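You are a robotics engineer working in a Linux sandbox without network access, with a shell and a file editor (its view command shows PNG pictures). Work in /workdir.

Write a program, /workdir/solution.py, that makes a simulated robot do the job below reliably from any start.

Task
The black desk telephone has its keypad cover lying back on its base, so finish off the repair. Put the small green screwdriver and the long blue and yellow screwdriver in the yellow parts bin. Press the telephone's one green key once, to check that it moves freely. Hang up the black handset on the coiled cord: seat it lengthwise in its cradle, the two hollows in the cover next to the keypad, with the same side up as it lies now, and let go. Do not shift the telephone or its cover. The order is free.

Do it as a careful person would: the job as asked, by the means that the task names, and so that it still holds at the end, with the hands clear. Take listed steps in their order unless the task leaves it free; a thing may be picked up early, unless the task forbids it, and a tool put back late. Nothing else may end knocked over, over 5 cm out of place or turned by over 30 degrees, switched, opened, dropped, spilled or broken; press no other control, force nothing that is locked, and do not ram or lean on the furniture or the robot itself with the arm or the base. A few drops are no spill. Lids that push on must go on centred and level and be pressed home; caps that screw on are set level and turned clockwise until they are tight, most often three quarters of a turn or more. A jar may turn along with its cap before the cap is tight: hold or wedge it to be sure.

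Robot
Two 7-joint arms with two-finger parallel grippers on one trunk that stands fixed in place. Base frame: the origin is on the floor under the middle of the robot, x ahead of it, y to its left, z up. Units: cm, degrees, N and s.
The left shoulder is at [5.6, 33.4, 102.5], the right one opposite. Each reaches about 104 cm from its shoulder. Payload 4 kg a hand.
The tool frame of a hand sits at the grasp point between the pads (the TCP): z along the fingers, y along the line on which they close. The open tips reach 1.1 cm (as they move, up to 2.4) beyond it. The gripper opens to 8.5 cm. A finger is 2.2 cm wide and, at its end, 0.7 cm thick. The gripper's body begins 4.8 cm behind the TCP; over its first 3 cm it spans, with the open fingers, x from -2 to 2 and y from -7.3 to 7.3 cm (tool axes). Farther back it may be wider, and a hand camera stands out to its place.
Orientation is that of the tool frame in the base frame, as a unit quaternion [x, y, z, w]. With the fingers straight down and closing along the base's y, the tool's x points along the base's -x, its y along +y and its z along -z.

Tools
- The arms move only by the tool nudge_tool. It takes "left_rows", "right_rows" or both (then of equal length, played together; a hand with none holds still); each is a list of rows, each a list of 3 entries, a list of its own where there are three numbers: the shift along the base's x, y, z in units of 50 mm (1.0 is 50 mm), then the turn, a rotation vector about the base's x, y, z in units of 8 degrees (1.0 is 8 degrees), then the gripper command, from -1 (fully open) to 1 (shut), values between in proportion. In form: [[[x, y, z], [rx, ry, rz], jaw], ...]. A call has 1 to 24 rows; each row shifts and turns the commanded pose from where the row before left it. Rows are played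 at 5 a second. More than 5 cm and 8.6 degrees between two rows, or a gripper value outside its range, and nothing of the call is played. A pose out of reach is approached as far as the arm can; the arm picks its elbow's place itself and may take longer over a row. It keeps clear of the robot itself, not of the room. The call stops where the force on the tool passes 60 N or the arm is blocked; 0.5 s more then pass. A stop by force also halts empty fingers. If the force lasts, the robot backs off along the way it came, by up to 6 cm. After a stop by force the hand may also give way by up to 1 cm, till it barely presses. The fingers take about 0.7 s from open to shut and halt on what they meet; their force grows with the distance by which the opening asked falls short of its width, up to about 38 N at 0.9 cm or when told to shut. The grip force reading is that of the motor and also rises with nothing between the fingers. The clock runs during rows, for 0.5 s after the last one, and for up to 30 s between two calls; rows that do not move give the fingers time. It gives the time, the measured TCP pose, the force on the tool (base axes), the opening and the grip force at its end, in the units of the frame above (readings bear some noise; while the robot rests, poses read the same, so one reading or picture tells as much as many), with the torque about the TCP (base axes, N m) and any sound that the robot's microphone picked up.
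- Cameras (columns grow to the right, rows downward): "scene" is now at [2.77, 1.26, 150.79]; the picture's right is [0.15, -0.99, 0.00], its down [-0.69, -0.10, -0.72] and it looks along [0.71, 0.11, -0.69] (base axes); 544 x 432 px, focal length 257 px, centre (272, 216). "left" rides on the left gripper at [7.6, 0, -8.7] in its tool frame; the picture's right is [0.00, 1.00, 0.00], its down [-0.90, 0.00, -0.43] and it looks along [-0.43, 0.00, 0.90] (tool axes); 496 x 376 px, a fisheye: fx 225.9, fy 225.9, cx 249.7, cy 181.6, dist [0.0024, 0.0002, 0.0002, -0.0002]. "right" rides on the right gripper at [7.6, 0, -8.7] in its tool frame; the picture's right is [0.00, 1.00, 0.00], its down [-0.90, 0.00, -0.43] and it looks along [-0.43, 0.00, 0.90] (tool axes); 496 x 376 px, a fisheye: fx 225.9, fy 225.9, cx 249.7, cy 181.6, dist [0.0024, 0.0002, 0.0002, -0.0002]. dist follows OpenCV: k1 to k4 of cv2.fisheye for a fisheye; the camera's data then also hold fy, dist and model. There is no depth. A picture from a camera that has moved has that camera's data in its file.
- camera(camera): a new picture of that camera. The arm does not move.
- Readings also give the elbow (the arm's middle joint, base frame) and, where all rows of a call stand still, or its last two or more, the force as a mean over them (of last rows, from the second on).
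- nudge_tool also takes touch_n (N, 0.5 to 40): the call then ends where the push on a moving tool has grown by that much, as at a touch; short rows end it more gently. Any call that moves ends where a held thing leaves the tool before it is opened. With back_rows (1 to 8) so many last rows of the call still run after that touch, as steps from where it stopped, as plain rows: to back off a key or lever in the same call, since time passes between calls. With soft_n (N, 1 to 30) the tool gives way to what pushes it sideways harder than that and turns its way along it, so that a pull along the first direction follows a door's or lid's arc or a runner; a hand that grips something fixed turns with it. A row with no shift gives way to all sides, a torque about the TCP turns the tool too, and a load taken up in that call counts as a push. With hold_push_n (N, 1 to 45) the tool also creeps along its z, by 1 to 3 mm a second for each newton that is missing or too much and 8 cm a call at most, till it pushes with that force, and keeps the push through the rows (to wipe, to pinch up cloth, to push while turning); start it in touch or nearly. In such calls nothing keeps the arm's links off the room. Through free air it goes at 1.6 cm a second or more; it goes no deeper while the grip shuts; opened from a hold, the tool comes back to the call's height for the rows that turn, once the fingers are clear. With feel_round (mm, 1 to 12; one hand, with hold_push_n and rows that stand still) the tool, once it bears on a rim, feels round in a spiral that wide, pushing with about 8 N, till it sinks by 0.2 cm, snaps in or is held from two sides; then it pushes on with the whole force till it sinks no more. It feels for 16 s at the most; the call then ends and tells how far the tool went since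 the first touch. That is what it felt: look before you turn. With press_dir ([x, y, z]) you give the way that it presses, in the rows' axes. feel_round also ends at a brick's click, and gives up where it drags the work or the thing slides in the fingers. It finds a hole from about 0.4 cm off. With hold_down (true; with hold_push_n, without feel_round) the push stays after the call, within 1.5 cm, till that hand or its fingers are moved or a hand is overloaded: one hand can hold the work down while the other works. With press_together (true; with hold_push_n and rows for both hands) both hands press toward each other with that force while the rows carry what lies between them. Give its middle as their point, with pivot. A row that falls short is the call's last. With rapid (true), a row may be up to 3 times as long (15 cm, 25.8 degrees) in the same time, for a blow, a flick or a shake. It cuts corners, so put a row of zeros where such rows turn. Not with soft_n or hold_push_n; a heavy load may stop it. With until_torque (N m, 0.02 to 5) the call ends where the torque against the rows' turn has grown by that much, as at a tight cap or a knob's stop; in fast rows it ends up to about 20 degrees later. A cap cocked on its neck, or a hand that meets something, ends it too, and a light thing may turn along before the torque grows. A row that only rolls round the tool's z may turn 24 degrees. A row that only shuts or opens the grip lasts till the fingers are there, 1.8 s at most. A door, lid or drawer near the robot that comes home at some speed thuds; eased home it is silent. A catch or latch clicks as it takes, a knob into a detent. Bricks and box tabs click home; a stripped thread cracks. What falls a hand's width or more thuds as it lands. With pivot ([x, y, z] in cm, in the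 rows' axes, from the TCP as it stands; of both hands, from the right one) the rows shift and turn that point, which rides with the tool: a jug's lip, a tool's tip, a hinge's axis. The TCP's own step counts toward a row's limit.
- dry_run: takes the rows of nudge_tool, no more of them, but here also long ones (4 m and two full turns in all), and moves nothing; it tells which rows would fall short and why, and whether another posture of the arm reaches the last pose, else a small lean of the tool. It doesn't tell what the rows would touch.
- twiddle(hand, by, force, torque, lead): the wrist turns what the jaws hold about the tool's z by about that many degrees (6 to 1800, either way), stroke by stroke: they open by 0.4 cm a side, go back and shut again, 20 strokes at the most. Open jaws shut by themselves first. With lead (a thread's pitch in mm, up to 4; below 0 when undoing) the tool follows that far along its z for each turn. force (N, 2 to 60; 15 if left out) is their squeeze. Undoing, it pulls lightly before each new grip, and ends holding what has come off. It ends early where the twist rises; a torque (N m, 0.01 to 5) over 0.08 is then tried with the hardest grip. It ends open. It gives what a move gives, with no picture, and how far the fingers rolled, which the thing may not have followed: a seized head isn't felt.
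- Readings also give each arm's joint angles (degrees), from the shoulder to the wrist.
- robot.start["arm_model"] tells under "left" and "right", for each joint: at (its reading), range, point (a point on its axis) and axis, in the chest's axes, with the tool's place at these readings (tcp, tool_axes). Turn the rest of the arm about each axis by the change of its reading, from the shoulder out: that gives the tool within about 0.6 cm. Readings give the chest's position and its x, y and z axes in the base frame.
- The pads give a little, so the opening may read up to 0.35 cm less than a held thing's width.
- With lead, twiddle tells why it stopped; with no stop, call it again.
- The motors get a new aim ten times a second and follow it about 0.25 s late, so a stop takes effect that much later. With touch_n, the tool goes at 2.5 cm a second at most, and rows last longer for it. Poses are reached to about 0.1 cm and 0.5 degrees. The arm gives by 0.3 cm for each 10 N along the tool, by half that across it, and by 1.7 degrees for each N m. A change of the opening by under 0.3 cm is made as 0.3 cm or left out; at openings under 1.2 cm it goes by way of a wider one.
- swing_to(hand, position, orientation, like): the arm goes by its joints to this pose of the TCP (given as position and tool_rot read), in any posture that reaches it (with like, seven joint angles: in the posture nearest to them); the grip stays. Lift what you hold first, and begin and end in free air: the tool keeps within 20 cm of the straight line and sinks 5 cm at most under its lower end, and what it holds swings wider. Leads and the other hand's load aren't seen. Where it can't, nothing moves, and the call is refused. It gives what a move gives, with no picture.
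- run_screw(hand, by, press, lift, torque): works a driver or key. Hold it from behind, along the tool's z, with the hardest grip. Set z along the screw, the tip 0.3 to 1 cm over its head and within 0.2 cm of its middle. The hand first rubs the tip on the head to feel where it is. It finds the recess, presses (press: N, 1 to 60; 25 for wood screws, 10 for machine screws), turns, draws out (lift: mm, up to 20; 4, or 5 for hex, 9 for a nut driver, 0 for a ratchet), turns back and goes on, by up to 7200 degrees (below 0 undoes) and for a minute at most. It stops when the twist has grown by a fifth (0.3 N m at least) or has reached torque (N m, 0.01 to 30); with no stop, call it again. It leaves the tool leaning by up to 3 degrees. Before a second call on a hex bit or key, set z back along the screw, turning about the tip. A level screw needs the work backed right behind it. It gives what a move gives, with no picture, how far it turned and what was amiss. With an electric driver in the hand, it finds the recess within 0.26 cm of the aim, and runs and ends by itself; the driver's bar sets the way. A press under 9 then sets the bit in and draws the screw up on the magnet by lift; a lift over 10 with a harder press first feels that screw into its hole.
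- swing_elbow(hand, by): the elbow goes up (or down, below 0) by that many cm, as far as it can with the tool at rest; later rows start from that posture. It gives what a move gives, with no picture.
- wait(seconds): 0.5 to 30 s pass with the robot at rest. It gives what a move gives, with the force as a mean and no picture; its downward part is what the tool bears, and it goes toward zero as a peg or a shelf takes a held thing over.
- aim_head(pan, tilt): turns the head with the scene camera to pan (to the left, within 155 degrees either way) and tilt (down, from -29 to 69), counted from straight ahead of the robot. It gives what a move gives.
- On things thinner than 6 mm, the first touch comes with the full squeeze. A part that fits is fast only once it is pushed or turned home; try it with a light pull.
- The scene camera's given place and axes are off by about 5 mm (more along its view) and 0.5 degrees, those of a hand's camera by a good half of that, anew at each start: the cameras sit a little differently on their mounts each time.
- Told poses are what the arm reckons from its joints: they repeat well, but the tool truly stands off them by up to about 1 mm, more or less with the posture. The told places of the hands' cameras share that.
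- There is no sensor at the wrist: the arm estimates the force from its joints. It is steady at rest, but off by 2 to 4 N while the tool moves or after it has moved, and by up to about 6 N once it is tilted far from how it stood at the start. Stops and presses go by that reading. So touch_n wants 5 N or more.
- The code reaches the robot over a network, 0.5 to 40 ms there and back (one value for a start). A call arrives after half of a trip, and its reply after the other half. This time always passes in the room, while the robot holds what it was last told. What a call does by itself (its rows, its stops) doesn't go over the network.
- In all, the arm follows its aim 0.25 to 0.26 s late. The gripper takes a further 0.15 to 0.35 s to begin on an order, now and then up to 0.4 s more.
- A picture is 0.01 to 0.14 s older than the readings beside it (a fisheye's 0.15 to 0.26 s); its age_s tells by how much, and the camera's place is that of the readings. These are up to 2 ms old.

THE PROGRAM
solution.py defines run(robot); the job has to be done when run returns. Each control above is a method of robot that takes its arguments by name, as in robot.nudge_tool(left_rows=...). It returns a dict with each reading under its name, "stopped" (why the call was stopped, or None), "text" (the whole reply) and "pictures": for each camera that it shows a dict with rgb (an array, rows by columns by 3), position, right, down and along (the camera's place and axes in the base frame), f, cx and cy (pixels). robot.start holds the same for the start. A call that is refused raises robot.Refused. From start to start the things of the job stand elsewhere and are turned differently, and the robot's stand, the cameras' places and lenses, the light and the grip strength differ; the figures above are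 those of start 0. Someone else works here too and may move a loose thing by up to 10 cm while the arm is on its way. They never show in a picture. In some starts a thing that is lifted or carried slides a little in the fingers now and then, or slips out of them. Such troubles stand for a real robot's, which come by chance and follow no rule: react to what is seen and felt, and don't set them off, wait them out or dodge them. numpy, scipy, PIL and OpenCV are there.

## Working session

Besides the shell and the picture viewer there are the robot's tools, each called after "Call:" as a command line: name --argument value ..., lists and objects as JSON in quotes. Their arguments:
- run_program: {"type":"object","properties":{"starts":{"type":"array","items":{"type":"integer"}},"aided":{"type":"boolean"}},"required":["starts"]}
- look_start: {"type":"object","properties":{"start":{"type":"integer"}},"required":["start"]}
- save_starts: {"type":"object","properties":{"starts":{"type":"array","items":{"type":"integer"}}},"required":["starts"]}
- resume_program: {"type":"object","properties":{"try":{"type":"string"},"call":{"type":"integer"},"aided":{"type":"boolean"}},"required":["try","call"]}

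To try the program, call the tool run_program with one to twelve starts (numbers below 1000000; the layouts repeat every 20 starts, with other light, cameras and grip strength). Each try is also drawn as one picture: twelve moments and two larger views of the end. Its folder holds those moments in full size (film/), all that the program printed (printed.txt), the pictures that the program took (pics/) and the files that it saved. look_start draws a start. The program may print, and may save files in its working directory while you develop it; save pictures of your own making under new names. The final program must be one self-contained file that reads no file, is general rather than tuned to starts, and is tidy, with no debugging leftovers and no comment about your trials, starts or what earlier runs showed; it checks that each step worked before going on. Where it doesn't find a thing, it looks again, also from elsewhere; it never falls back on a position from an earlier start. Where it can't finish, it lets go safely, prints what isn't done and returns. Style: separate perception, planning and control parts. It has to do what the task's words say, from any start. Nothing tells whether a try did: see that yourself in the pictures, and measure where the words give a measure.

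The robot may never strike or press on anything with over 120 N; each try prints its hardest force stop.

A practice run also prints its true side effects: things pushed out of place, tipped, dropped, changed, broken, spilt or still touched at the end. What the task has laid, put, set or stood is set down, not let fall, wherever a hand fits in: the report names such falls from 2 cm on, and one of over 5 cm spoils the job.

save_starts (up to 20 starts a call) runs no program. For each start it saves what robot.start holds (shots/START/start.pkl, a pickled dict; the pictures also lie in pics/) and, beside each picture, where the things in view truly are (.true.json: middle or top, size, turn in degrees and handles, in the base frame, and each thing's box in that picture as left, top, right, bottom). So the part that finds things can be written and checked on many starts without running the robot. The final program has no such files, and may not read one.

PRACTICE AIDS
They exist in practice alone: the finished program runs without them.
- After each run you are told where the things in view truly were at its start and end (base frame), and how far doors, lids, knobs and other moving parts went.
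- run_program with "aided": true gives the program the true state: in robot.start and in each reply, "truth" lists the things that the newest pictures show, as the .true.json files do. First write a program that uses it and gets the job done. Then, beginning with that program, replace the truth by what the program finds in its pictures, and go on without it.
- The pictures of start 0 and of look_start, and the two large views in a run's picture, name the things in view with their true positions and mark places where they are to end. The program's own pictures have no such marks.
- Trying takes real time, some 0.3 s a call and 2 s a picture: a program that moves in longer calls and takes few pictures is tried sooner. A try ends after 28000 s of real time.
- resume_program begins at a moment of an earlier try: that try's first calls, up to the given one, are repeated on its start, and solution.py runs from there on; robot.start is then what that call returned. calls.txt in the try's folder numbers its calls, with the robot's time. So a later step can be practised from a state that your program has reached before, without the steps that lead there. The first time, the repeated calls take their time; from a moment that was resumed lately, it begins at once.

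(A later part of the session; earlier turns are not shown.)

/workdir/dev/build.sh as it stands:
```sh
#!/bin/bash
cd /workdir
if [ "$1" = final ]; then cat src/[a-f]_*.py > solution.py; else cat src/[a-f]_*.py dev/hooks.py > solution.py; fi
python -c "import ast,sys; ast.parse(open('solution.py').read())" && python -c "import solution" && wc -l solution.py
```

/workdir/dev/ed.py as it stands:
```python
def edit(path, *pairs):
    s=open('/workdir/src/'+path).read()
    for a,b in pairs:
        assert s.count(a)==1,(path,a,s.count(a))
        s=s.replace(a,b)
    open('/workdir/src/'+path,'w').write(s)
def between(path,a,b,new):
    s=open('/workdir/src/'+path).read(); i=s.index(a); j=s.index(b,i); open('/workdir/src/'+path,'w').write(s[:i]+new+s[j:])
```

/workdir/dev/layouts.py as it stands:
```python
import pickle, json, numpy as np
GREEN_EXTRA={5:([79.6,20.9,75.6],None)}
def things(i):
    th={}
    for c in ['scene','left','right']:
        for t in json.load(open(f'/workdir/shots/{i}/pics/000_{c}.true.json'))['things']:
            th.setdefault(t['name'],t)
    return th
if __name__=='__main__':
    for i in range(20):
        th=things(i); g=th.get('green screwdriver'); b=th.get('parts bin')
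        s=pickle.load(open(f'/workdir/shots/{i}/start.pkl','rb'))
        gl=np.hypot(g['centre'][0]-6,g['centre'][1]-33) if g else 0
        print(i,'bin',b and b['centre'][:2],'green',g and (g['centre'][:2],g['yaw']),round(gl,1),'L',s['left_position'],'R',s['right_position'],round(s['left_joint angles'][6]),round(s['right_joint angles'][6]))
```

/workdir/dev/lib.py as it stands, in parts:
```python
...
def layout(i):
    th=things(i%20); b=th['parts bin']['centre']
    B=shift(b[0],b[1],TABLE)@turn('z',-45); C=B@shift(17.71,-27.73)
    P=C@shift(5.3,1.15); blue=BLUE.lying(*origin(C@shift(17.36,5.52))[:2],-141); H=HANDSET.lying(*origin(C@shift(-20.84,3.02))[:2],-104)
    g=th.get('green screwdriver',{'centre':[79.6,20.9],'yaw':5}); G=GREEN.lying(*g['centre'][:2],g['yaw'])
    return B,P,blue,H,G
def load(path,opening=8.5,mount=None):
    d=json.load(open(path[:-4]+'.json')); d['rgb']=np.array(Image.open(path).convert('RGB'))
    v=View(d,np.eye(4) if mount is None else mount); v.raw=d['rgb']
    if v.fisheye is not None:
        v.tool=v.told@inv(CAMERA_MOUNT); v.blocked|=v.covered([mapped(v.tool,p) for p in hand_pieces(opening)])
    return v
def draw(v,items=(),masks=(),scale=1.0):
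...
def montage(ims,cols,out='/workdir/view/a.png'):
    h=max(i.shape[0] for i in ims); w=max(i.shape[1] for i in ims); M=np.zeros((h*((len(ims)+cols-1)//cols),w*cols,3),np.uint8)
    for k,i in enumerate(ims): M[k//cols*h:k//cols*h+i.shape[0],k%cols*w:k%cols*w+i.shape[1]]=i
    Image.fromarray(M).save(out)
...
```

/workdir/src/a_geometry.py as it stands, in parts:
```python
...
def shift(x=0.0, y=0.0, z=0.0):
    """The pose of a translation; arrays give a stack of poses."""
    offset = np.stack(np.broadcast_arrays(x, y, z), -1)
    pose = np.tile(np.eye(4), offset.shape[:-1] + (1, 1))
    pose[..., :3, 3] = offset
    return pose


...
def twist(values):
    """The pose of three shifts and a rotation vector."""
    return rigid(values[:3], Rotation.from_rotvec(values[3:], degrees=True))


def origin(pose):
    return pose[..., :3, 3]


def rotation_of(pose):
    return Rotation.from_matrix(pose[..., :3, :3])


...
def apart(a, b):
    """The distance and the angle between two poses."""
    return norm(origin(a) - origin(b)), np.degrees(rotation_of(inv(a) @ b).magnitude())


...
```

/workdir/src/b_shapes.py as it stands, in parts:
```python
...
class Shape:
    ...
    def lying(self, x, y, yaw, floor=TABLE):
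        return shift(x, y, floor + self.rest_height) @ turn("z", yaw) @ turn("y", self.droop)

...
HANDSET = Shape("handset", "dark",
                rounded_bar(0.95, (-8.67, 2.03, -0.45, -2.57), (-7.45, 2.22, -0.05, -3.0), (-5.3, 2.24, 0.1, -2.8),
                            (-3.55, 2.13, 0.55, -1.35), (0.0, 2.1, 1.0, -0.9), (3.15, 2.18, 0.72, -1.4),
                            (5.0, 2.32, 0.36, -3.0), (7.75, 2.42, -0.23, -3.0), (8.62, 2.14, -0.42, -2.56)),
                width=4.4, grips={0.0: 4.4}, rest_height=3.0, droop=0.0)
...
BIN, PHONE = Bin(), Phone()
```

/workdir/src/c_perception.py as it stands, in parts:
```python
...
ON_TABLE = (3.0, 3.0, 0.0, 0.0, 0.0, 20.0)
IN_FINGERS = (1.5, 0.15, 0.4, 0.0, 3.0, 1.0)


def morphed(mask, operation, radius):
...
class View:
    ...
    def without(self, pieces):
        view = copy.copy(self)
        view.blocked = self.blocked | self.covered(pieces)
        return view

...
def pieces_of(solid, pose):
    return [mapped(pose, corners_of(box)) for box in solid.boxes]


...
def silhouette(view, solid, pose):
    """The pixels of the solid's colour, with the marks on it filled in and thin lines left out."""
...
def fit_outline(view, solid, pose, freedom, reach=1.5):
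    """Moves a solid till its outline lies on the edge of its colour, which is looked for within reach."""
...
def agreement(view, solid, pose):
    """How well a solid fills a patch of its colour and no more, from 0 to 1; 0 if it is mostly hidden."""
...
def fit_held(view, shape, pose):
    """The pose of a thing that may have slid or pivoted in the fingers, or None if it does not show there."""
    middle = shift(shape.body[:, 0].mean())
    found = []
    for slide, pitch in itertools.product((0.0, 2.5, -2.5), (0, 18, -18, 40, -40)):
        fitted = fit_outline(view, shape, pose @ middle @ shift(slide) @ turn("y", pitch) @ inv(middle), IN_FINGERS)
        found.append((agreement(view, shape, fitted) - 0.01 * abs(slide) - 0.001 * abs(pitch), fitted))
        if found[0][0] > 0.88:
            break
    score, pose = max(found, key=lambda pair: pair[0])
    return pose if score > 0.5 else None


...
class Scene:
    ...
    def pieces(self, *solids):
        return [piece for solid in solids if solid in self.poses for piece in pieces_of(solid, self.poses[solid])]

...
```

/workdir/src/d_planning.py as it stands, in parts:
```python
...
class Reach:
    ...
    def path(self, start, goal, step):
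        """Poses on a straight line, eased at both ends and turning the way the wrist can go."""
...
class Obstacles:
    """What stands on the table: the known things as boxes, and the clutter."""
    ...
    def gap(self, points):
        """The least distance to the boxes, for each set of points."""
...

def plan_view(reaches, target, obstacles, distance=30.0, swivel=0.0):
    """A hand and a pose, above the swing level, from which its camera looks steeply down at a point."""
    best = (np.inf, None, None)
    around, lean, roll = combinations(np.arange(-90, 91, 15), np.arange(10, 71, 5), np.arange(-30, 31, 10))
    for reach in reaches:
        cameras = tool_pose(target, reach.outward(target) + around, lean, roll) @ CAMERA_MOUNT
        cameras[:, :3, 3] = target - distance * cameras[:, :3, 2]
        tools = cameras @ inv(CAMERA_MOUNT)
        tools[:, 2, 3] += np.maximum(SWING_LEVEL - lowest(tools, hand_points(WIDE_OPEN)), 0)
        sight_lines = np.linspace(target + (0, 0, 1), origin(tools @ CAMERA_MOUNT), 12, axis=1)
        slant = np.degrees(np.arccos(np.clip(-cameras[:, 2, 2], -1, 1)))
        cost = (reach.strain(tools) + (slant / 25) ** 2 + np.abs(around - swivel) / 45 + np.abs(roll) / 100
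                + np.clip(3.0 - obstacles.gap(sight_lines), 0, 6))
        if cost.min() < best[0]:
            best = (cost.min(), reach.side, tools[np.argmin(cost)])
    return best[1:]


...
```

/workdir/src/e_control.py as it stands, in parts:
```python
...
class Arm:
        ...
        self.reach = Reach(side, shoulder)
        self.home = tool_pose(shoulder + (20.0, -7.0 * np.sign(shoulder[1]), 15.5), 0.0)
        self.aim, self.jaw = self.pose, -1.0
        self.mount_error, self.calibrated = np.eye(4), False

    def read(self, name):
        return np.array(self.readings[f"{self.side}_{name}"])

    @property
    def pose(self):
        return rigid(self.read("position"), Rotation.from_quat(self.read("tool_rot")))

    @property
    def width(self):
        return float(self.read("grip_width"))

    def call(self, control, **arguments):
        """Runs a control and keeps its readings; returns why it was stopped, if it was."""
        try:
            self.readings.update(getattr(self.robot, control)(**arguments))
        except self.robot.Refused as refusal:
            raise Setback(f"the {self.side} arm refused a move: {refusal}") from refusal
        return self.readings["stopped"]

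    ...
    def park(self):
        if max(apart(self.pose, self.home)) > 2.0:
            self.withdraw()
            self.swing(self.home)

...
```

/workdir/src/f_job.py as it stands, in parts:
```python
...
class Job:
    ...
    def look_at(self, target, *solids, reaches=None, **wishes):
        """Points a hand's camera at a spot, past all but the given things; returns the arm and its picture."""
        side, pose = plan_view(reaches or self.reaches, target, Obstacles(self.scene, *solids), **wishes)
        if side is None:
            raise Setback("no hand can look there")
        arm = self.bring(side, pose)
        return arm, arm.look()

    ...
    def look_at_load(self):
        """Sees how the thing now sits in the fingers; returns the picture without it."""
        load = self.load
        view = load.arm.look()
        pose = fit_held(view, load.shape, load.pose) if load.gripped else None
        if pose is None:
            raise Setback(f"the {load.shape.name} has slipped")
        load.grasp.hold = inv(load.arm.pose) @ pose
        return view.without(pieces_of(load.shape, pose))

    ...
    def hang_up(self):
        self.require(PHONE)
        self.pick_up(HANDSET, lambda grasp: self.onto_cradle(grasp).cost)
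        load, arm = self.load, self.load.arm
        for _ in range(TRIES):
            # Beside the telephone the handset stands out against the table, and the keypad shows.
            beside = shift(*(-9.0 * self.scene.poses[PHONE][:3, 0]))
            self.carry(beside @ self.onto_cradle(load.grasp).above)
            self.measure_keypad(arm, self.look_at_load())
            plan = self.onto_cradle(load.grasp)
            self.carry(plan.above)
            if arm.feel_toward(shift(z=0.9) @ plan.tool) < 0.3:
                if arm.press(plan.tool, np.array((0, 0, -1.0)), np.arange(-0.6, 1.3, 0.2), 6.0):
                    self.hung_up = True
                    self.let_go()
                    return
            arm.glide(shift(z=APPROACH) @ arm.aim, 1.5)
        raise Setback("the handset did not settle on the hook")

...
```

```bash
cd /workdir && cat > dev/t9.py <<'EOF'
from lib import *
B,P,blue,H,G=layout(2)
d='/workdir/runs/010_start2/pics/'
mL=twist([0.09, 0.07, -0.32, 0.05, -0.01, 0.03]); mR=twist([0.34, -0.19, -0.58, -0.56, -0.08, 0.09])
ims=[]
for grab,names,m in (('173_left',['178_left','185_left','192_left','200_left','206_left'],mL),('298_right',['304_right','310_right'],mR)):
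    v0=load(d+grab+'.png',7.0,m)
    v1=load(d+names[0]+'.png',4.4,m)
    hold=inv(shift(z=-8)@v1.tool)@HANDSET.lying(37.2,10.5,-104.3)
    for n in names:
        v=load(d+n+'.png',4.4,m).without(pieces_of(PHONE,P))
        t=time.time(); p=fit_held(v,HANDSET,v.tool@hold); r=inv(v.tool@hold)@p
        print(n,origin(r),rotation_of(r).as_rotvec(degrees=True),'agree %.2f  %.1fs'%(agreement(v,HANDSET,p),time.time()-t))
        ims.append(draw(v,[(HANDSET,p)],[silhouette(v,HANDSET,p)]))
montage(ims[:6],3)
EOF
cd dev && python t9.py
```

```text
178_left [ 0.07 -0.03  0.  ] [-0.    0.26  0.12] agree 0.99  0.8s
185_left [0.22 0.05 0.22] [-0.    3.47 -0.18] agree 1.00  0.7s
192_left [-0.1   0.   -0.06] [-0.   -7.82  0.16] agree 0.94  0.6s
200_left [0.27 0.08 0.08] [0.   1.04 0.28] agree 0.99  0.6s
206_left [-0.31  0.27  0.36] [ -0.07 -17.53   0.46] agree 0.91  6.0sTraceback (most recent call last):
  File "/workdir/dev/t9.py", line 12, in <module>
    t=time.time(); p=fit_held(v,HANDSET,v.tool@hold); r=inv(v.tool@hold)@p
                                                        ~~~~~~~~~~~~~~~~^~
ValueError: matmul: Input operand 1 does not have enough dimensions (has 0, gufunc core with signature (n?,k),(k,m?)->(n?,m?) requires 1)
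```

View /workdir/view/a.png

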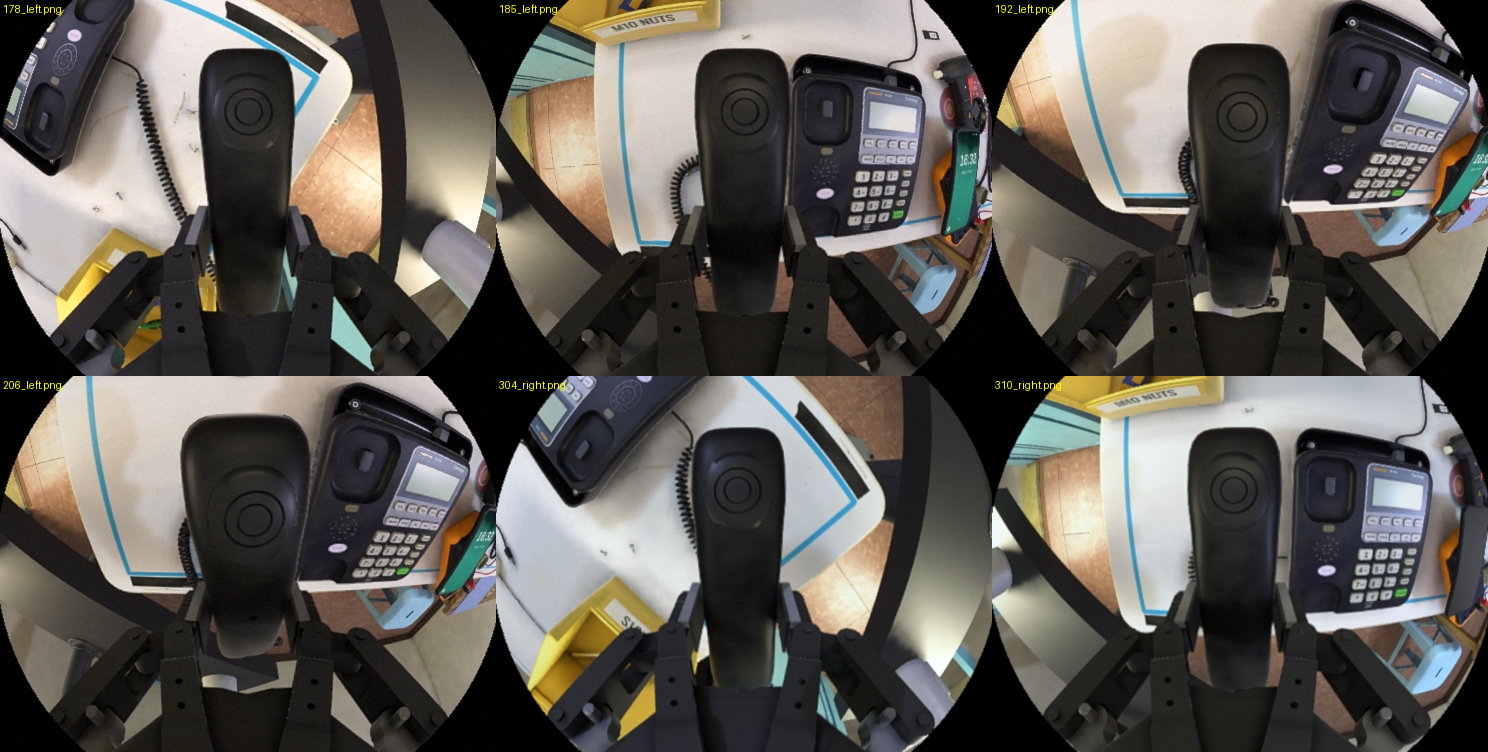

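```bash
cd /workdir && python - <<'EOF'
import sys; sys.path.insert(0,'dev')
from ed import *
edit('c_perception.py',
("""IN_FINGERS = (1.5, 0.15, 0.4, 0.0, 3.0, 1.0)
""","""IN_FINGERS = (1.5, 0.15, 0.4, 0.0, 3.0, 1.0)
AS_TAKEN = (1.5, 0.15, 0.0, 0.0, 0.0, 1.0)
"""),
("""    score, pose = max(found, key=lambda pair: pair[0])
    return pose if score > 0.5 else None
""","""    score, fitted = max(found, key=lambda pair: pair[0])
    if score < 0.5:
        return None
    # One camera tells height and pitch only roughly, so small changes of them are not believed.
    motion = inv(pose @ middle) @ fitted @ middle
    if abs(motion[2, 3]) < 0.55 and apart(pose, fitted)[1] < 5.5:
        return fit_outline(view, shape, pose, AS_TAKEN)
    return fitted
"""))
edit('f_job.py',
("""        pose = fit_held(view, load.shape, load.pose) if load.gripped else None
""","""        behind = self.scene.pieces(PHONE) if load.shape is HANDSET else []
        pose = fit_held(view.without(behind), load.shape, load.pose) if load.gripped else None
"""),
("beside = shift(*(-9.0 *","beside = shift(*(-11.0 *"),
("""        side, pose = plan_view(reaches or self.reaches, target, Obstacles(self.scene, *solids), **wishes)
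""","""        parked = [arm.side for arm in self.arms.values() if arm.parked]
        side, pose = plan_view(reaches or self.reaches, parked, target, Obstacles(self.scene, *solids), **wishes)
"""))
edit('e_control.py',
("""    def call(self, control, **arguments):""","""    @property
    def parked(self):
        return max(apart(self.pose, self.home)) < 2.0

    def call(self, control, **arguments):"""),
("        if max(apart(self.pose, self.home)) > 2.0:\n","        if not self.parked:\n"))
edit('d_planning.py',
("def plan_view(reaches, target,","def plan_view(reaches, parked, target,"),
("                + np.clip(3.0 - obstacles.gap(sight_lines), 0, 6))","                + np.clip(3.0 - obstacles.gap(sight_lines), 0, 6) + 0.6 * (reach.side in parked))"))
EOF
dev/build.sh
```

```text
1697 solution.py
```

Call:
run_program --starts '[0,1,5]'

```text
start 0: the program ran to its end; ended at 425 s after 219 calls; force stops 0; side effects: none; picture: runs/011_start0/film.png
truly, at the start (base frame, cm): green screwdriver middle [78.2, 17.9, 75.6], turned 23.0 degrees; parts bin middle [71.1, 32.9, 81.2], turned -45.0 degrees; blue screwdriver middle [80.1, -7.6, 75.9], turned -141.0 degrees; telephone handset middle [51.4, 17.6, 77.0], turned 166.0 degrees; handset cradle top [64.0, 0.7, 77.7], turned -45.0 degrees; coiled cord middle [56.9, 21.1, 75.5]; strip of black tape middle [44.7, 5.0, 75.0], turned -45.0 degrees
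truly, at the end (base frame, cm): green screwdriver middle [74.1, 36.8, 76.0], turned 81.0 degrees; parts bin middle [71.1, 32.9, 81.2], turned -45.0 degrees; blue screwdriver middle [70.0, 33.4, 76.3], turned 76.0 degrees; speaker key middle [68.3, -11.3, 78.2], slid to -0.0 (shut 0.0, open 0.2); telephone handset middle [63.6, 0.4, 79.7], turned 136.0 degrees; handset cradle top [63.9, 0.8, 77.7], turned -45.0 degrees
truly, parts that move: seven key slides from 0 (shut) to 2 (open) mm: -0 at the start, -0 to -0 on the way, -0 at the end; speaker key slides from 0 (shut) to 2 (open) mm: -0 at the start, -0 to 1.5 on the way, -0 at the end; five key slides from 0 (shut) to 2 (open) mm: -0 at the start, -0 to -0 on the way, -0 at the end; four key slides from 0 (shut) to 2 (open) mm: -0 at the start, -0 to -0 on the way, -0 at the end; two key slides from 0 (shut) to 2 (open) mm: -0 at the start, -0 to -0 on the way, -0 at the end; one key slides from 0 (shut) to 2 (open) mm: -0 at the start, -0 to -0 on the way, -0 at the end; eight key slides from 0 (shut) to 2 (open) mm: -0 at the start, -0 to -0 on the way, -0 at the end; six key slides from 0 (shut) to 2 (open) mm: -0 at the start, -0 to -0 on the way, -0 at the end
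el_toward 0.13
      #197 camera left
      #198 nudge_tool L t=382 rows 1 at [51.26, 17.34, 78.89] F [0.9, 0.3, 0.4] w 7.00 j3 4
      #199 nudge_tool L t=384 rows 3 at [51.27, 17.35, 78.9] F [0.8, 0.2, 0.5] w 4.44 j3 4
    < close_on True
    #200 nudge_tool L t=386 rows 7 at [51.34, 17.4, 86.93] F [0.0, 0.1, -1.5] w 4.44 j3 3
    > look_at_load
      #202 camera left
        fit_held [6.3s] told (51.39 17.69 86.01|yaw 75.6 pitch -0.3) fitted (51.43 17.90 86.01|yaw 74.9 pitch -0.3) rel (0.22 0.02 0.00|yaw -0.7 pitch -0.0)
    < look_at_load View
  > carry (55.73 7.96 89.61|yaw 45.6 pitch -23.0)
    #203 nudge_tool L t=396 rows 8 at [55.58, 7.98, 89.56] F [1.5, -0.5, -0.7] w 4.44 j3 -2
  > look_at_load
    #205 camera left
      fit_held [0.4s] told (56.01 8.46 88.79|yaw 45.1 pitch -5.1) fitted (56.31 8.69 89.12|yaw 45.5 pitch 1.3) rel (0.40 -0.05 0.30|yaw 0.4 pitch 6.4)
  < look_at_load View
  > measure_keypad left View
      phone (68.61 -2.19 75.00|yaw -45.2 pitch -0.0) keys 16 {'left': [-0.07, 0.03, 0.24, -0.03, 0.14, -0.18], 'right': [0.2, -0.01, 0.25, -0.47, -0.22, -0.1]}
  < measure_keypad True
  > carry (63.15 -0.10 89.17|yaw 45.2 pitch -29.4)
    #206 nudge_tool L t=399 rows 6 at [63.05, -0.07, 89.16] F [-0.4, 1.7, -0.9] w 4.44 j3 1
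  > feel_toward (63.15 -0.10 82.07|yaw 45.2 pitch -29.4)
    #207 nudge_tool L t=403 rows 19 at [63.12, -0.09, 82.26] F [0.3, 0.0, 3.1] w 4.44 j3 0
  < feel_toward 0.19
  > press (63.15 -0.10 81.17|yaw 45.2 pitch -29.4) [0.0, 0.0, -1.0] array(10,) 6.00
    #208 nudge_tool L t=404 rows 3 at [63.11, -0.12, 82.11] F [-0.4, -0.1, 5.1] w 4.44 j3 0
    #209 nudge_tool L t=406 rows 3 at [63.07, -0.15, 82.0] F [-0.5, -0.2, 5.4] w 4.44 j3 0
    #210 nudge_tool L t=407 rows 3 at [63.13, -0.07, 81.74] F [0.9, 0.9, 5.3] w 4.44 j3 0 heard: click
    #211 nudge_tool L t=408 rows 3 at [63.15, -0.08, 81.6] F [1.2, 1.6, 6.0] w 4.44 j3 0
  < press True
  > let_go
    #212 nudge_tool L t=410 rows 3 at [63.14, -0.02, 81.66] F [1.0, 1.0, 0.1] w 6.04 j3 0 heard: click
    #213 nudge_tool L t=412 rows 7 at [63.03, -0.06, 89.24] F [0.8, 0.8, 1.0] w 6.04 j3 0
    #214 nudge_tool L t=413 rows 3 at [63.04, -0.06, 95.57] F [-0.2, 1.6, 0.1] w 6.04 j3 0
    #215 nudge_tool L t=415 rows 3 at [63.04, -0.07, 95.59] F [-0.2, 1.6, 0.1] w 8.53 j3 0
> check_cradle
  #216 swing_to L t=420 at [65.52, -5.38, 95.59] F [1.4, -1.5, 1.1] w 8.53 j3 -1
  #218 camera left
#219 swing_to L t=425 at [25.95, 26.0, 118.02] F [-0.9, 0.0, 1.3] w 8.53 j3 0
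Done.
cpu 54 s

start 1: the program ran to its end; ended at 374 s after 195 calls; force stops 0; side effects: blue screwdriver was dropped, not set down; blue screwdriver was let fall 14 cm into its place; picture: runs/011_start1/film.png
truly, at the start (base frame, cm): green screwdriver middle [77.4, 28.4, 75.6], turned 36.0 degrees; parts bin middle [64.0, 32.9, 81.2], turned -45.0 degrees; blue screwdriver middle [73.1, -7.6, 75.9], turned -141.0 degrees; telephone handset middle [44.3, 17.6, 77.0], turned 166.0 degrees; handset cradle top [56.9, 0.8, 77.7], turned -45.0 degrees; star key middle [56.3, -6.4, 78.2], slid to -0.0 (shut 0.0, open 0.2); seven key middle [57.6, -5.2, 78.3], slid to -0.0 (shut 0.0, open 0.2); zero key middle [57.9, -8.0, 78.2], slid to -0.0 (shut 0.0, open 0.2); four key middle [58.9, -3.9, 78.5], slid to -0.0 (shut 0.0, open 0.2); five key middle [60.5, -5.4, 78.5], slid to -0.0 (shut 0.0, open 0.2); one key middle [60.2, -2.6, 78.7], slid to -0.0 (shut 0.0, open 0.2); six key middle [62.0, -7.0, 78.5], slid to -0.0 (shut 0.0, open 0.2); telephone cover middle [61.5, -2.2, 78.0], turned -45.0 degrees; strip of black tape middle [37.7, 5.1, 75.0], turned -45.0 degrees; telephone base middle [63.1, -0.7, 76.7], turned -46.0 degrees; smartphone middle [73.7, -18.0, 79.5], turned -40.0 degrees
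truly, at the end (base frame, cm): green screwdriver middle [80.8, 24.9, 75.6], turned 147.0 degrees; parts bin middle [64.0, 32.9, 81.3], turned -45.0 degrees; blue screwdriver middle [77.5, 32.8, 75.9], turned 41.0 degrees; speaker key middle [61.2, -11.3, 78.2], slid to -0.0 (shut 0.0, open 0.2); telephone handset middle [56.9, 0.5, 79.7], turned -45.0 degrees; handset cradle top [56.9, 0.8, 77.7], turned -45.0 degrees
truly, parts that move: star key slides from 0 (shut) to 2 (open) mm: -0 at the start, -0 to -0 on the way, -0 at the end; seven key slides from 0 (shut) to 2 (open) mm: -0 at the start, -0 to -0 on the way, -0 at the end; zero key slides from 0 (shut) to 2 (open) mm: -0 at the start, -0 to -0 on the way, -0 at the end; four key slides from 0 (shut) to 2 (open) mm: -0 at the start, -0 to -0 on the way, -0 at the end; five key slides from 0 (shut) to 2 (open) mm: -0 at the start, -0 to -0 on the way, -0 at the end; one key slides from 0 (shut) to 2 (open) mm: -0 at the start, -0 to -0 on the way, -0 at the end; six key slides from 0 (shut) to 2 (open) mm: -0 at the start, -0 to -0 on the way, -0 at the end; multimeter dial turns from 0 (shut) to 90 (open) degrees: -0 at the start, -0 to -0 on the way, -0 at the end
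n screwdriver where it lies
! stow: no hand can take the green screwdriver where it lies
Could not put the green screwdriver in the bin: no hand can take the green screwdriver where it lies
> recover
> check_cradle
  #177 swing_to L t=348 at [58.54, -5.21, 95.57] F [-2.4, 1.6, 2.2] w 8.48 j3 -0
  #179 camera left
> stow blue screwdriver
  > check_bin
    #180 swing_to L t=352 at [61.0, 33.01, 99.94] F [-1.1, 0.1, 2.4] w 8.48 j3 1
    #182 camera left
      locate parts bin (63.93 33.03 75.00|yaw -44.8 pitch -0.0)
      in bin {}
  > pick_up blue screwdriver function
    > hover_over blue screwdriver function
      > find blue screwdriver
        #183 swing_to L t=355 at [69.92, 29.19, 95.45] F [-1.6, 1.0, 2.7] w 8.48 j3 0
        #185 camera left
          locate blue screwdriver (77.55 32.75 75.90|yaw 41.5 pitch 3.0)
          locate parts bin (63.90 33.03 75.00|yaw -45.6 pitch -0.0)
          locate green screwdriver (81.01 24.77 75.63|yaw 147.4 pitch 3.0)
    ! hover_over: no hand can take the blue screwdriver where it lies
  ! pick_up: no hand can take the blue screwdriver where it lies
! stow: no hand can take the blue screwdriver where it lies
Could not put the blue screwdriver in the bin: no hand can take the blue screwdriver where it lies
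> recover
> stow green screwdriver
  > check_bin
    #186 swing_to L t=359 at [61.0, 33.04, 99.93] F [-0.9, -0.7, 2.1] w 8.48 j3 1
    #188 camera left
      locate parts bin (63.90 32.99 75.00|yaw -44.7 pitch -0.0)
      in bin {}
  > pick_up green screwdriver function
    > hover_over green screwdriver function
      > find green screwdriver
        #189 swing_to L t=363 at [79.64, 24.13, 95.5] F [-2.5, 0.6, 3.8] w 8.48 j3 0
        #191 camera left
          locate green screwdriver (80.97 24.80 75.63|yaw 147.3 pitch 3.0)
          locate parts bin None
          locate blue screwdriver (77.49 32.70 75.90|yaw 38.6 pitch 3.0)
    ! hover_over: no hand can take the green screwdriver where it lies
  ! pick_up: no hand can take the green screwdriver where it lies
! stow: no hand can take the green screwdriver where it lies
Could not put the green screwdriver in the bin: no hand can take the green screwdriver where it lies
> recover
> check_cradle
  #192 swing_to L t=368 at [58.53, -5.22, 95.45] F [-0.7, 0.9, 1.9] w 8.48 j3 -1
  #194 camera left
#195 swing_to L t=374 at [26.01, 26.05, 117.92] F [-1.8, -0.6, 1.0] w 8.48 j3 1
Not done: put the blue screwdriver in the bin; put the green screwdriver in the bin
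cpu 50 s

start 5: the program ran to its end; ended at 694 s after 340 calls; force stops 0; side effects: none; picture: runs/011_start5/film.png
truly, at the start (base frame, cm): parts bin middle [64.0, 25.8, 81.2], turned -45.0 degrees; blue screwdriver middle [73.1, -14.7, 75.9], turned -141.0 degrees; telephone handset middle [44.3, 10.5, 77.0], turned 166.0 degrees; handset cradle top [56.9, -6.3, 77.7], turned -45.0 degrees; blue door middle [18.7, 85.4, 102.9], turned to 85.4 degrees (shut 0.0, open 86.0); strip of black tape middle [37.7, -2.0, 75.0], turned -45.0 degrees
truly, at the end (base frame, cm): green screwdriver middle [65.8, 24.9, 77.3], turned -98.0 degrees; parts bin middle [64.0, 25.8, 81.2], turned -45.0 degrees; blue screwdriver middle [64.9, 25.1, 76.3], turned 18.0 degrees; speaker key middle [61.2, -18.4, 78.2], slid to -0.0 (shut 0.0, open 0.2); telephone handset middle [44.3, 10.5, 77.0], turned 166.0 degrees; handset cradle top [56.9, -6.3, 77.7], turned -45.0 degrees
truly, parts that move: blue door turns from 0 (shut) to 86 (open) degrees: 85.4 at the start, 85.4 to 85.4 on the way, 85.4 at the end; speaker key slides from 0 (shut) to 2 (open) mm: -0 at the start, -0 to 1.5 on the way, -0 at the end; one key slides from 0 (shut) to 2 (open) mm: -0 at the start, -0 to -0 on the way, -0 at the end; two key slides from 0 (shut) to 2 (open) mm: -0 at the start, -0 to -0 on the way, -0 at the end; four key slides from 0 (shut) to 2 (open) mm: -0 at the start, -0 to -0 on the way, -0 at the end; five key slides from 0 (shut) to 2 (open) mm: -0 at the start, -0 to -0 on the way, -0 at the end; mute key slides from 0 (shut) to 2 (open) mm: -0 at the start, -0 to -0 on the way, -0 at the end; hold key slides from 0 (shut) to 2 (open) mm: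 -0 at the start, -0 to -0 on the way, -0 at the end
.63|yaw -88.0 pitch 3.0)
      > calibrate left
      #322 swing_to L t=654 at [44.25, 10.88, 95.36] F [0.9, 1.2, -0.5] w 8.47 j3 -1
      > refine left handset Grasp('left', 0.0, 0, 18) open 7.0 cost 0.14 tool (44.27 10.90 78.87|yaw -104.4 pitch -18.0)
        #324 camera left
          locate handset (44.22 10.76 78.00|yaw -104.3 pitch -0.0)
          locate parts bin None
      < refine Grasp('left', 0.0, 0, 18) open 7.0 cost 0.14 tool (44.29 11.04 78.87|yaw -104.3 pitch -18.0)
      #325 nudge_tool L t=658 rows 5 at [44.34, 11.04, 86.94] F [0.5, -0.1, -0.1] w 8.51 j3 -1
      > refine left handset Grasp('left', 0.0, 0, 18) open 7.0 cost 0.14 tool (44.29 11.04 78.87|yaw -104.3 pitch -18.0)
        #327 camera left
          locate handset None
    > hover_over handset function
      > find handset
        #328 nudge_tool L t=663 rows 7 at [44.3, 11.05, 94.95] F [0.6, 0.9, -0.2] w 8.51 j3 -0
        #329 nudge_tool L t=664 rows 1 at [44.33, 11.07, 95.44] F [0.4, -0.1, -1.2] w 8.47 j3 -0
        #330 swing_to L t=670 at [42.96, 10.97, 95.45] F [-0.3, -1.4, -1.5] w 8.51 j3 3
        #332 camera left
          locate handset (44.24 10.64 78.00|yaw -104.3 pitch -0.0)
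          locate parts bin (64.09 26.25 75.00|yaw -44.9 pitch -0.0)
          locate green screwdriver (66.81 26.23 75.63|yaw -88.0 pitch 3.0)
      > calibrate left
      #333 swing_to L t=678 at [44.33, 10.92, 95.41] F [-0.1, 0.1, -0.2] w 8.47 j3 -1
      > refine left handset Grasp('left', 0.0, 0, 18) open 7.0 cost 0.14 tool (44.31 10.91 78.87|yaw -104.3 pitch -18.0)
        #335 camera left
          locate handset (44.16 10.67 78.00|yaw -104.4 pitch -0.0)
          locate parts bin None
      < refine Grasp('left', 0.0, 0, 18) open 7.0 cost 0.14 tool (44.23 10.95 78.87|yaw -104.4 pitch -18.0)
      #336 nudge_tool L t=682 rows 5 at [44.23, 10.94, 86.85] F [0.4, 0.4, 1.0] w 8.47 j3 -2
      > refine left handset Grasp('left', 0.0, 0, 18) open 7.0 cost 0.14 tool (44.23 10.95 78.87|yaw -104.4 pitch -18.0)
        #338 camera left
          locate handset None
  ! pick_up: the fingers did not get hold of the handset
! hang_up: the fingers did not get hold of the handset
Could not hang up the handset: the fingers did not get hold of the handset
> recover
  #339 nudge_tool L t=687 rows 8 at [44.2, 10.95, 95.43] F [0.5, 0.5, -0.9] w 8.51 j3 -1
#340 swing_to L t=694 at [26.01, 26.02, 118.0] F [0.5, 0.1, -0.4] w 8.47 j3 0
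Not done: put the green screwdriver in the bin; hang up the handset
cpu 119 s
```

```bash
cd /workdir && cat > dev/log.sh <<'EOF'
#!/bin/bash
# log.sh run [from to]: the log without routine lines
grep -v "locate parts bin None\|locate handset None\|< feel\|> feel\|< look_at\|> look_at\|< measure\|> measure\|> refine\|> calibrate\|> close_on\|> hover\|> carry\|> let_go" /workdir/runs/$1/printed.txt | sed 's/^ *//; s/nudge_tool/nt/; s/ screwdriver//g' | cut -c1-${4:-170} | sed -n "${2:-1},${3:-400}p"
EOF
chmod +x dev/log.sh; dev/log.sh 011_start1 28 190
```

```text
#22 nt R t=67 rows 3 at [61.44, -11.31, 81.16] F [0.8, 0.6, 0.0] w 0.00 j3 2
#23 nt R t=68 rows 3 at [61.44, -11.29, 81.01] F [1.1, 1.0, 1.0] w 0.00 j3 2
#24 nt R t=69 rows 3 at [61.44, -11.26, 80.89] F [0.8, 0.9, 2.0] w 0.00 j3 2 heard: click
#25 nt R t=70 rows 3 at [61.44, -11.24, 80.86] F [0.2, 0.8, 3.8] w 0.00 j3 2
< press True
#26 nt R t=72 rows 7 at [61.43, -11.26, 88.73] F [3.0, 2.4, -0.4] w 0.00 j3 -1
#27 nt R t=73 rows 3 at [61.45, -11.27, 96.73] F [0.4, 1.2, -1.1] w 0.00 j3 -3
#28 nt R t=75 rows 3 at [61.44, -11.29, 96.73] F [0.4, 1.3, -0.8] w 8.53 j3 -3
> stow blue
> check_bin
#29 swing_to R t=82 at [60.26, 29.52, 99.5] F [1.4, 0.6, 0.9] w 8.53 j3 0
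#31 camera right
locate parts bin (63.96 32.97 75.00|yaw -45.0 pitch -0.0)
in bin {}
> pick_up blue function
> find blue
#32 swing_to R t=86 at [60.57, 13.46, 95.42] F [1.4, 1.8, -2.0] w 8.53 j3 1
#34 camera right
locate blue (73.33 -7.86 75.90|yaw -141.7 pitch 3.0)
locate parts bin (63.97 32.94 75.00|yaw -45.4 pitch -0.0)
locate green (77.49 28.32 75.63|yaw 36.3 pitch 3.0)
#35 swing_to R t=90 at [75.38, -5.34, 95.5] F [-1.1, 2.0, -0.7] w 8.53 j3 -0
#37 camera right
locate blue (73.13 -7.55 75.90|yaw -141.7 pitch 3.0)
locate parts bin (64.27 32.94 75.00|yaw -45.3 pitch -0.0)
locate green (77.56 28.34 75.63|yaw 34.6 pitch 3.0)
#38 swing_to R t=98 at [71.27, -9.28, 95.45] F [0.4, 1.8, -1.2] w 8.53 j3 -2
#40 camera right
locate blue (73.14 -7.55 75.90|yaw -141.9 pitch 3.0)
< refine Grasp('right', 2.5, 180, 0) open 1.4 cost 2.00 tool (71.26 -9.20 77.74|yaw 38.1 pitch 0.0)
#41 nt R t=102 rows 6 at [71.24, -9.11, 85.6] F [0.5, 0.3, 0.3] w 8.53 j3 -2
#43 camera right
locate blue (73.18 -7.56 75.90|yaw -141.2 pitch 3.0)
< refine Grasp('right', 2.5, 180, 0) open 1.4 cost 1.86 tool (71.32 -9.23 77.74|yaw 38.8 pitch 0.0)
#44 nt R t=104 rows 1 at [71.29, -9.23, 85.68] F [0.3, 0.1, 0.6] w 8.53 j3 -2
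< hover_over Grasp('right', 2.5, 180, 0) open 1.4 cost 1.86 tool (71.32 -9.23 77.74|yaw 38.8 pitch 0.0)
#45 nt R t=106 rows 3 at [71.28, -9.23, 85.66] F [0.2, 0.1, 0.6] w 1.36 j3 -2
#46 nt R t=111 rows 21 at [71.38, -9.12, 77.79] F [1.3, 0.7, 3.9] w 1.36 j3 -2
#48 camera right
#49 nt R t=114 rows 3 at [71.37, -9.2, 77.73] F [1.0, -0.5, 2.0] w 0.56 j3 -2
< close_on True
#50 nt R t=116 rows 7 at [71.3, -9.17, 85.73] F [1.3, 1.5, -1.5] w 0.56 j3 -2
#52 camera right
fit_held [0.2s] told (73.15 -7.50 83.83|yaw -141.2 pitch 2.8) fitted (73.01 -7.68 83.82|yaw -141.4 pitch 2.8) rel (0.21 0.05 0.00|yaw -0.2 pitch -0.0)
> lower_into_bin 3.50
into_bin Placement(inf tool (66.33 32.97 78.16|yaw -168.7 pitch -0.0) thing (64.14 32.25 76.33|yaw 10.7 pitch 3.0))
< lower_into_bin False
> hand_over
plan_onto_table [0.9s] Placement(2.78 tool (72.21 14.10 78.06|yaw -44.0 pitch -0.2) thing (74.27 12.94 75.90|yaw 135.0 pitch 3.0))
> lay_on_table (72.21 14.10 78.06|yaw -44.0 pitch -0.2)
#53 nt R t=118 rows 1 at [71.29, -9.15, 85.69] F [1.1, 1.0, -0.8] w 0.56 j3 -2
#54 nt R t=123 rows 18 at [72.1, 12.54, 86.01] F [0.3, 2.0, -0.7] w 0.56 j3 10
#55 nt R t=124 rows 2 at [72.16, 14.17, 86.02] F [-0.6, 1.5, -1.7] w 0.56 j3 11
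#56 nt R t=125 rows 1 at [72.3, 14.08, 85.98] F [0.7, 2.1, 0.4] w 0.56 j3 11
#57 nt R t=129 rows 21 at [72.21, 14.2, 78.0] F [-0.1, 0.6, 1.3] w 0.56 j3 10
#58 nt R t=131 rows 3 at [72.22, 14.21, 78.03] F [-0.4, 0.7, 2.3] w 2.20 j3 10
#59 nt R t=133 rows 7 at [72.22, 14.11, 86.0] F [1.8, 0.6, -0.5] w 2.20 j3 11
#60 nt R t=134 rows 5 at [72.2, 14.18, 97.19] F [0.0, 1.8, -1.3] w 2.20 j3 10
#61 nt R t=136 rows 3 at [72.18, 14.17, 97.29] F [0.2, 1.7, -1.3] w 8.53 j3 10
> pick_up blue function
> find blue
#62 swing_to R t=141 at [75.96, 7.4, 95.45] F [0.1, 1.1, -0.5] w 8.53 j3 2
#64 camera right
locate blue (74.55 13.29 75.90|yaw 135.3 pitch 3.0)
locate parts bin (63.87 33.21 75.00|yaw -45.1 pitch -0.0)
locate green (77.49 28.42 75.63|yaw 35.7 pitch 3.0)
#65 swing_to R t=148 at [26.04, -26.02, 117.99] F [0.1, 1.7, 0.5] w 8.53 j3 2
#66 swing_to L t=153 at [61.31, -3.97, 95.42] F [-4.1, 1.6, 3.0] w 8.53 j3 -2
#68 camera left
phone (61.56 -2.17 75.00|yaw -45.3 pitch -0.0) keys 17 {'left': [-0.09, 0.0, -0.48, -0.0, -0.09, 0.12], 'right': [0.29, 0.11, -0.33, -0.14, 0.24, 0.06]}
#69 swing_to L t=163 at [58.27, -8.18, 95.5] F [-3.2, 1.7, 0.6] w 8.53 j3 2
#71 camera left
phone (61.52 -2.16 75.00|yaw -45.2 pitch -0.0) keys 17 {'left': [-0.04, -0.0, -0.51, 0.0, -0.04, 0.12], 'right': [0.31, 0.05, -0.36, -0.29, 0.16, -0.0]}
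#72 swing_to L t=169 at [58.6, -5.27, 103.55] F [-2.4, -0.9, 1.5] w 8.53 j3 -2
#74 camera left
phone (61.52 -2.16 75.00|yaw -45.2 pitch -0.0) keys 17 {'left': [-0.05, 0.02, -0.52, 0.04, -0.0, 0.14], 'right': [0.32, 0.05, -0.37, -0.29, 0.16, -0.01]}
#75 swing_to L t=173 at [73.93, 13.8, 95.8] F [-1.9, -1.8, 2.0] w 8.53 j3 -1
#77 camera left
locate blue (74.48 13.24 75.90|yaw 135.5 pitch 3.0)
locate parts bin (63.91 32.96 75.00|yaw -44.7 pitch -0.0)
< refine Grasp('left', 0.8, 180, 0) open 2.0 cost 0.75 tool (73.82 13.71 77.76|yaw -44.5 pitch 0.0)
#78 nt L t=177 rows 6 at [73.81, 13.67, 85.73] F [-1.9, 0.2, 0.7] w 8.53 j3 -1
#80 camera left
locate blue (74.44 13.21 75.90|yaw 136.0 pitch 3.0)
< refine Grasp('left', 0.8, 180, 0) open 2.0 cost 0.75 tool (73.78 13.67 77.76|yaw -44.0 pitch 0.0)
#81 nt L t=180 rows 1 at [73.8, 13.67, 85.77] F [-1.9, 0.0, 0.3] w 8.53 j3 -0
< hover_over Grasp('left', 0.8, 180, 0) open 2.0 cost 0.75 tool (73.78 13.67 77.76|yaw -44.0 pitch 0.0)
#82 nt L t=182 rows 3 at [73.8, 13.67, 85.74] F [-1.8, 0.0, 0.4] w 2.04 j3 -0
#83 nt L t=186 rows 21 at [73.77, 13.61, 77.72] F [-2.0, 1.6, 2.3] w 2.04 j3 -0
#85 camera left
#86 nt L t=190 rows 3 at [73.76, 13.62, 77.73] F [-2.4, 2.0, 2.5] w 0.56 j3 -0
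< close_on True
#87 nt L t=192 rows 7 at [73.71, 13.65, 85.8] F [-2.6, 0.8, -0.2] w 0.56 j3 -1
#89 camera left
fit_held [0.2s] told (74.36 13.20 83.89|yaw 135.9 pitch 2.5) fitted (74.39 13.17 83.89|yaw 135.8 pitch 2.5) rel (-0.04 0.01 0.00|yaw -0.1 pitch -0.0)
> lower_into_bin 4.50
into_bin Placement(0.67 tool (63.95 33.76 78.15|yaw -105.1 pitch -0.0) thing (63.57 32.99 76.30|yaw 75.3 pitch 3.0))
#90 nt L t=194 rows 5 at [73.69, 13.65, 92.92] F [-3.1, 0.0, -0.1] w 0.56 j3 -1
#91 nt L t=197 rows 14 at [66.38, 28.73, 92.88] F [-1.4, -0.3, 0.2] w 0.00 j3 -12 STOPPED stopped in row 10 (left hand): the held thing left the tool; the commanded pose 
! carry: the left arm did not get through: stopped in row 10 (left hand): the held thing left the tool; the commanded pose is now the measured one
! lower_into_bin: the left arm did not get through: stopped in row 10 (left hand): the held thing left the tool; the commanded pose is now the measured one
! stow: the left arm did not get through: stopped in row 10 (left hand): the held thing left the tool; the commanded pose is now the measured one
Could not put the blue in the bin: the left arm did not get through: stopped in row 10 (left hand): the held thing left the tool; the commanded pose is now the measured o
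> recover
#92 nt L t=199 rows 3 at [66.38, 28.72, 92.88] F [-1.5, -0.5, 0.1] w 2.20 j3 -12
#93 nt L t=200 rows 3 at [66.37, 28.73, 95.39] F [-0.9, 0.3, 0.0] w 2.20 j3 -12
#94 nt L t=202 rows 3 at [66.38, 28.74, 95.36] F [-0.9, 0.3, 0.1] w 8.48 j3 -12
> stow green
> check_bin
#95 swing_to L t=207 at [61.04, 32.93, 99.9] F [-1.0, -0.3, 3.1] w 8.48 j3 -0
#97 camera left
locate parts bin (63.90 33.00 75.00|yaw -44.8 pitch -0.0)
in bin {}
> pick_up green function
> find green
#98 swing_to L t=210 at [73.06, 27.55, 95.46] F [-1.4, 0.6, 0.9] w 8.48 j3 -1
#100 camera left
locate green (81.05 24.76 75.63|yaw 147.6 pitch 3.0)
locate parts bin (63.77 33.16 75.00|yaw -45.3 pitch -0.0)
locate blue (77.55 32.76 75.90|yaw 40.7 pitch 3.0)
! hover_over: no hand can take the green where it lies
! pick_up: no hand can take the green where it lies
! stow: no hand can take the green where it lies
Could not put the green in the bin: no hand can take the green where it lies
> recover
> hang_up
> pick_up handset function
> find handset
#101 swing_to L t=216 at [44.26, 17.23, 95.35] F [-3.1, 0.1, 2.5] w 8.48 j3 -2
#103 camera left
locate handset (44.32 17.69 78.00|yaw -104.5 pitch -0.0)
locate parts bin (64.15 33.34 75.00|yaw -44.8 pitch -0.0)
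locate blue None
locate green None
#104 swing_to L t=225 at [44.38, 17.91, 95.39] F [-0.8, 0.0, 3.2] w 8.48 j3 -2
#106 camera left
locate handset (44.30 17.65 78.00|yaw -104.4 pitch -0.0)
< refine Grasp('left', 0.0, 0, 18) open 7.0 cost 0.14 tool (44.37 17.92 78.87|yaw -104.4 pitch -18.0)
#107 nt L t=229 rows 5 at [44.33, 17.96, 86.85] F [-4.0, 1.4, 1.4] w 8.48 j3 -4
#109 camera left
> find handset
#110 nt L t=234 rows 7 at [44.34, 18.0, 94.91] F [-1.5, -0.7, 1.7] w 8.48 j3 -2
#111 nt L t=235 rows 1 at [44.39, 18.01, 95.39] F [-1.6, -1.2, 1.1] w 8.48 j3 -2
#112 swing_to L t=241 at [44.55, 17.08, 95.37] F [-1.1, 0.4, 1.1] w 8.48 j3 1
#114 camera left
locate handset (44.30 17.67 78.00|yaw -104.5 pitch -0.0)
locate parts bin (64.11 33.31 75.00|yaw -44.8 pitch -0.0)
locate blue None
locate green None
#115 swing_to L t=250 at [44.4, 17.96, 95.45] F [-2.2, 0.4, 1.3] w 8.48 j3 -2
#117 camera left
locate handset (44.29 17.65 78.00|yaw -104.4 pitch -0.0)
< refine Grasp('left', 0.0, 0, 18) open 7.0 cost 0.14 tool (44.36 17.92 78.87|yaw -104.4 pitch -18.0)
#118 nt L t=254 rows 5 at [44.32, 17.96, 86.82] F [-3.0, 0.3, 2.3] w 8.48 j3 -4
#120 camera left
locate handset (44.30 17.61 78.00|yaw -104.6 pitch -0.0)
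< refine Grasp('left', 0.0, 0, 18) open 7.0 cost 0.14 tool (44.37 17.88 78.87|yaw -104.6 pitch -18.0)
#121 nt L t=258 rows 1 at [44.36, 17.82, 86.85] F [-3.6, 0.1, 2.0] w 8.48 j3 -4
< hover_over Grasp('left', 0.0, 0, 18) open 7.0 cost 0.14 tool (44.37 17.88 78.87|yaw -104.6 pitch -18.0)
#122 nt L t=260 rows 3 at [44.36, 17.81, 86.85] F [-3.6, 0.1, 2.1] w 7.00 j3 -4
#123 nt L t=265 rows 23 at [44.28, 17.67, 78.31] F [-3.2, 1.8, 3.0] w 7.00 j3 -6
#125 camera left
#126 nt L t=267 rows 1 at [44.36, 17.82, 78.82] F [-4.0, 1.9, 2.2] w 7.00 j3 -6
```

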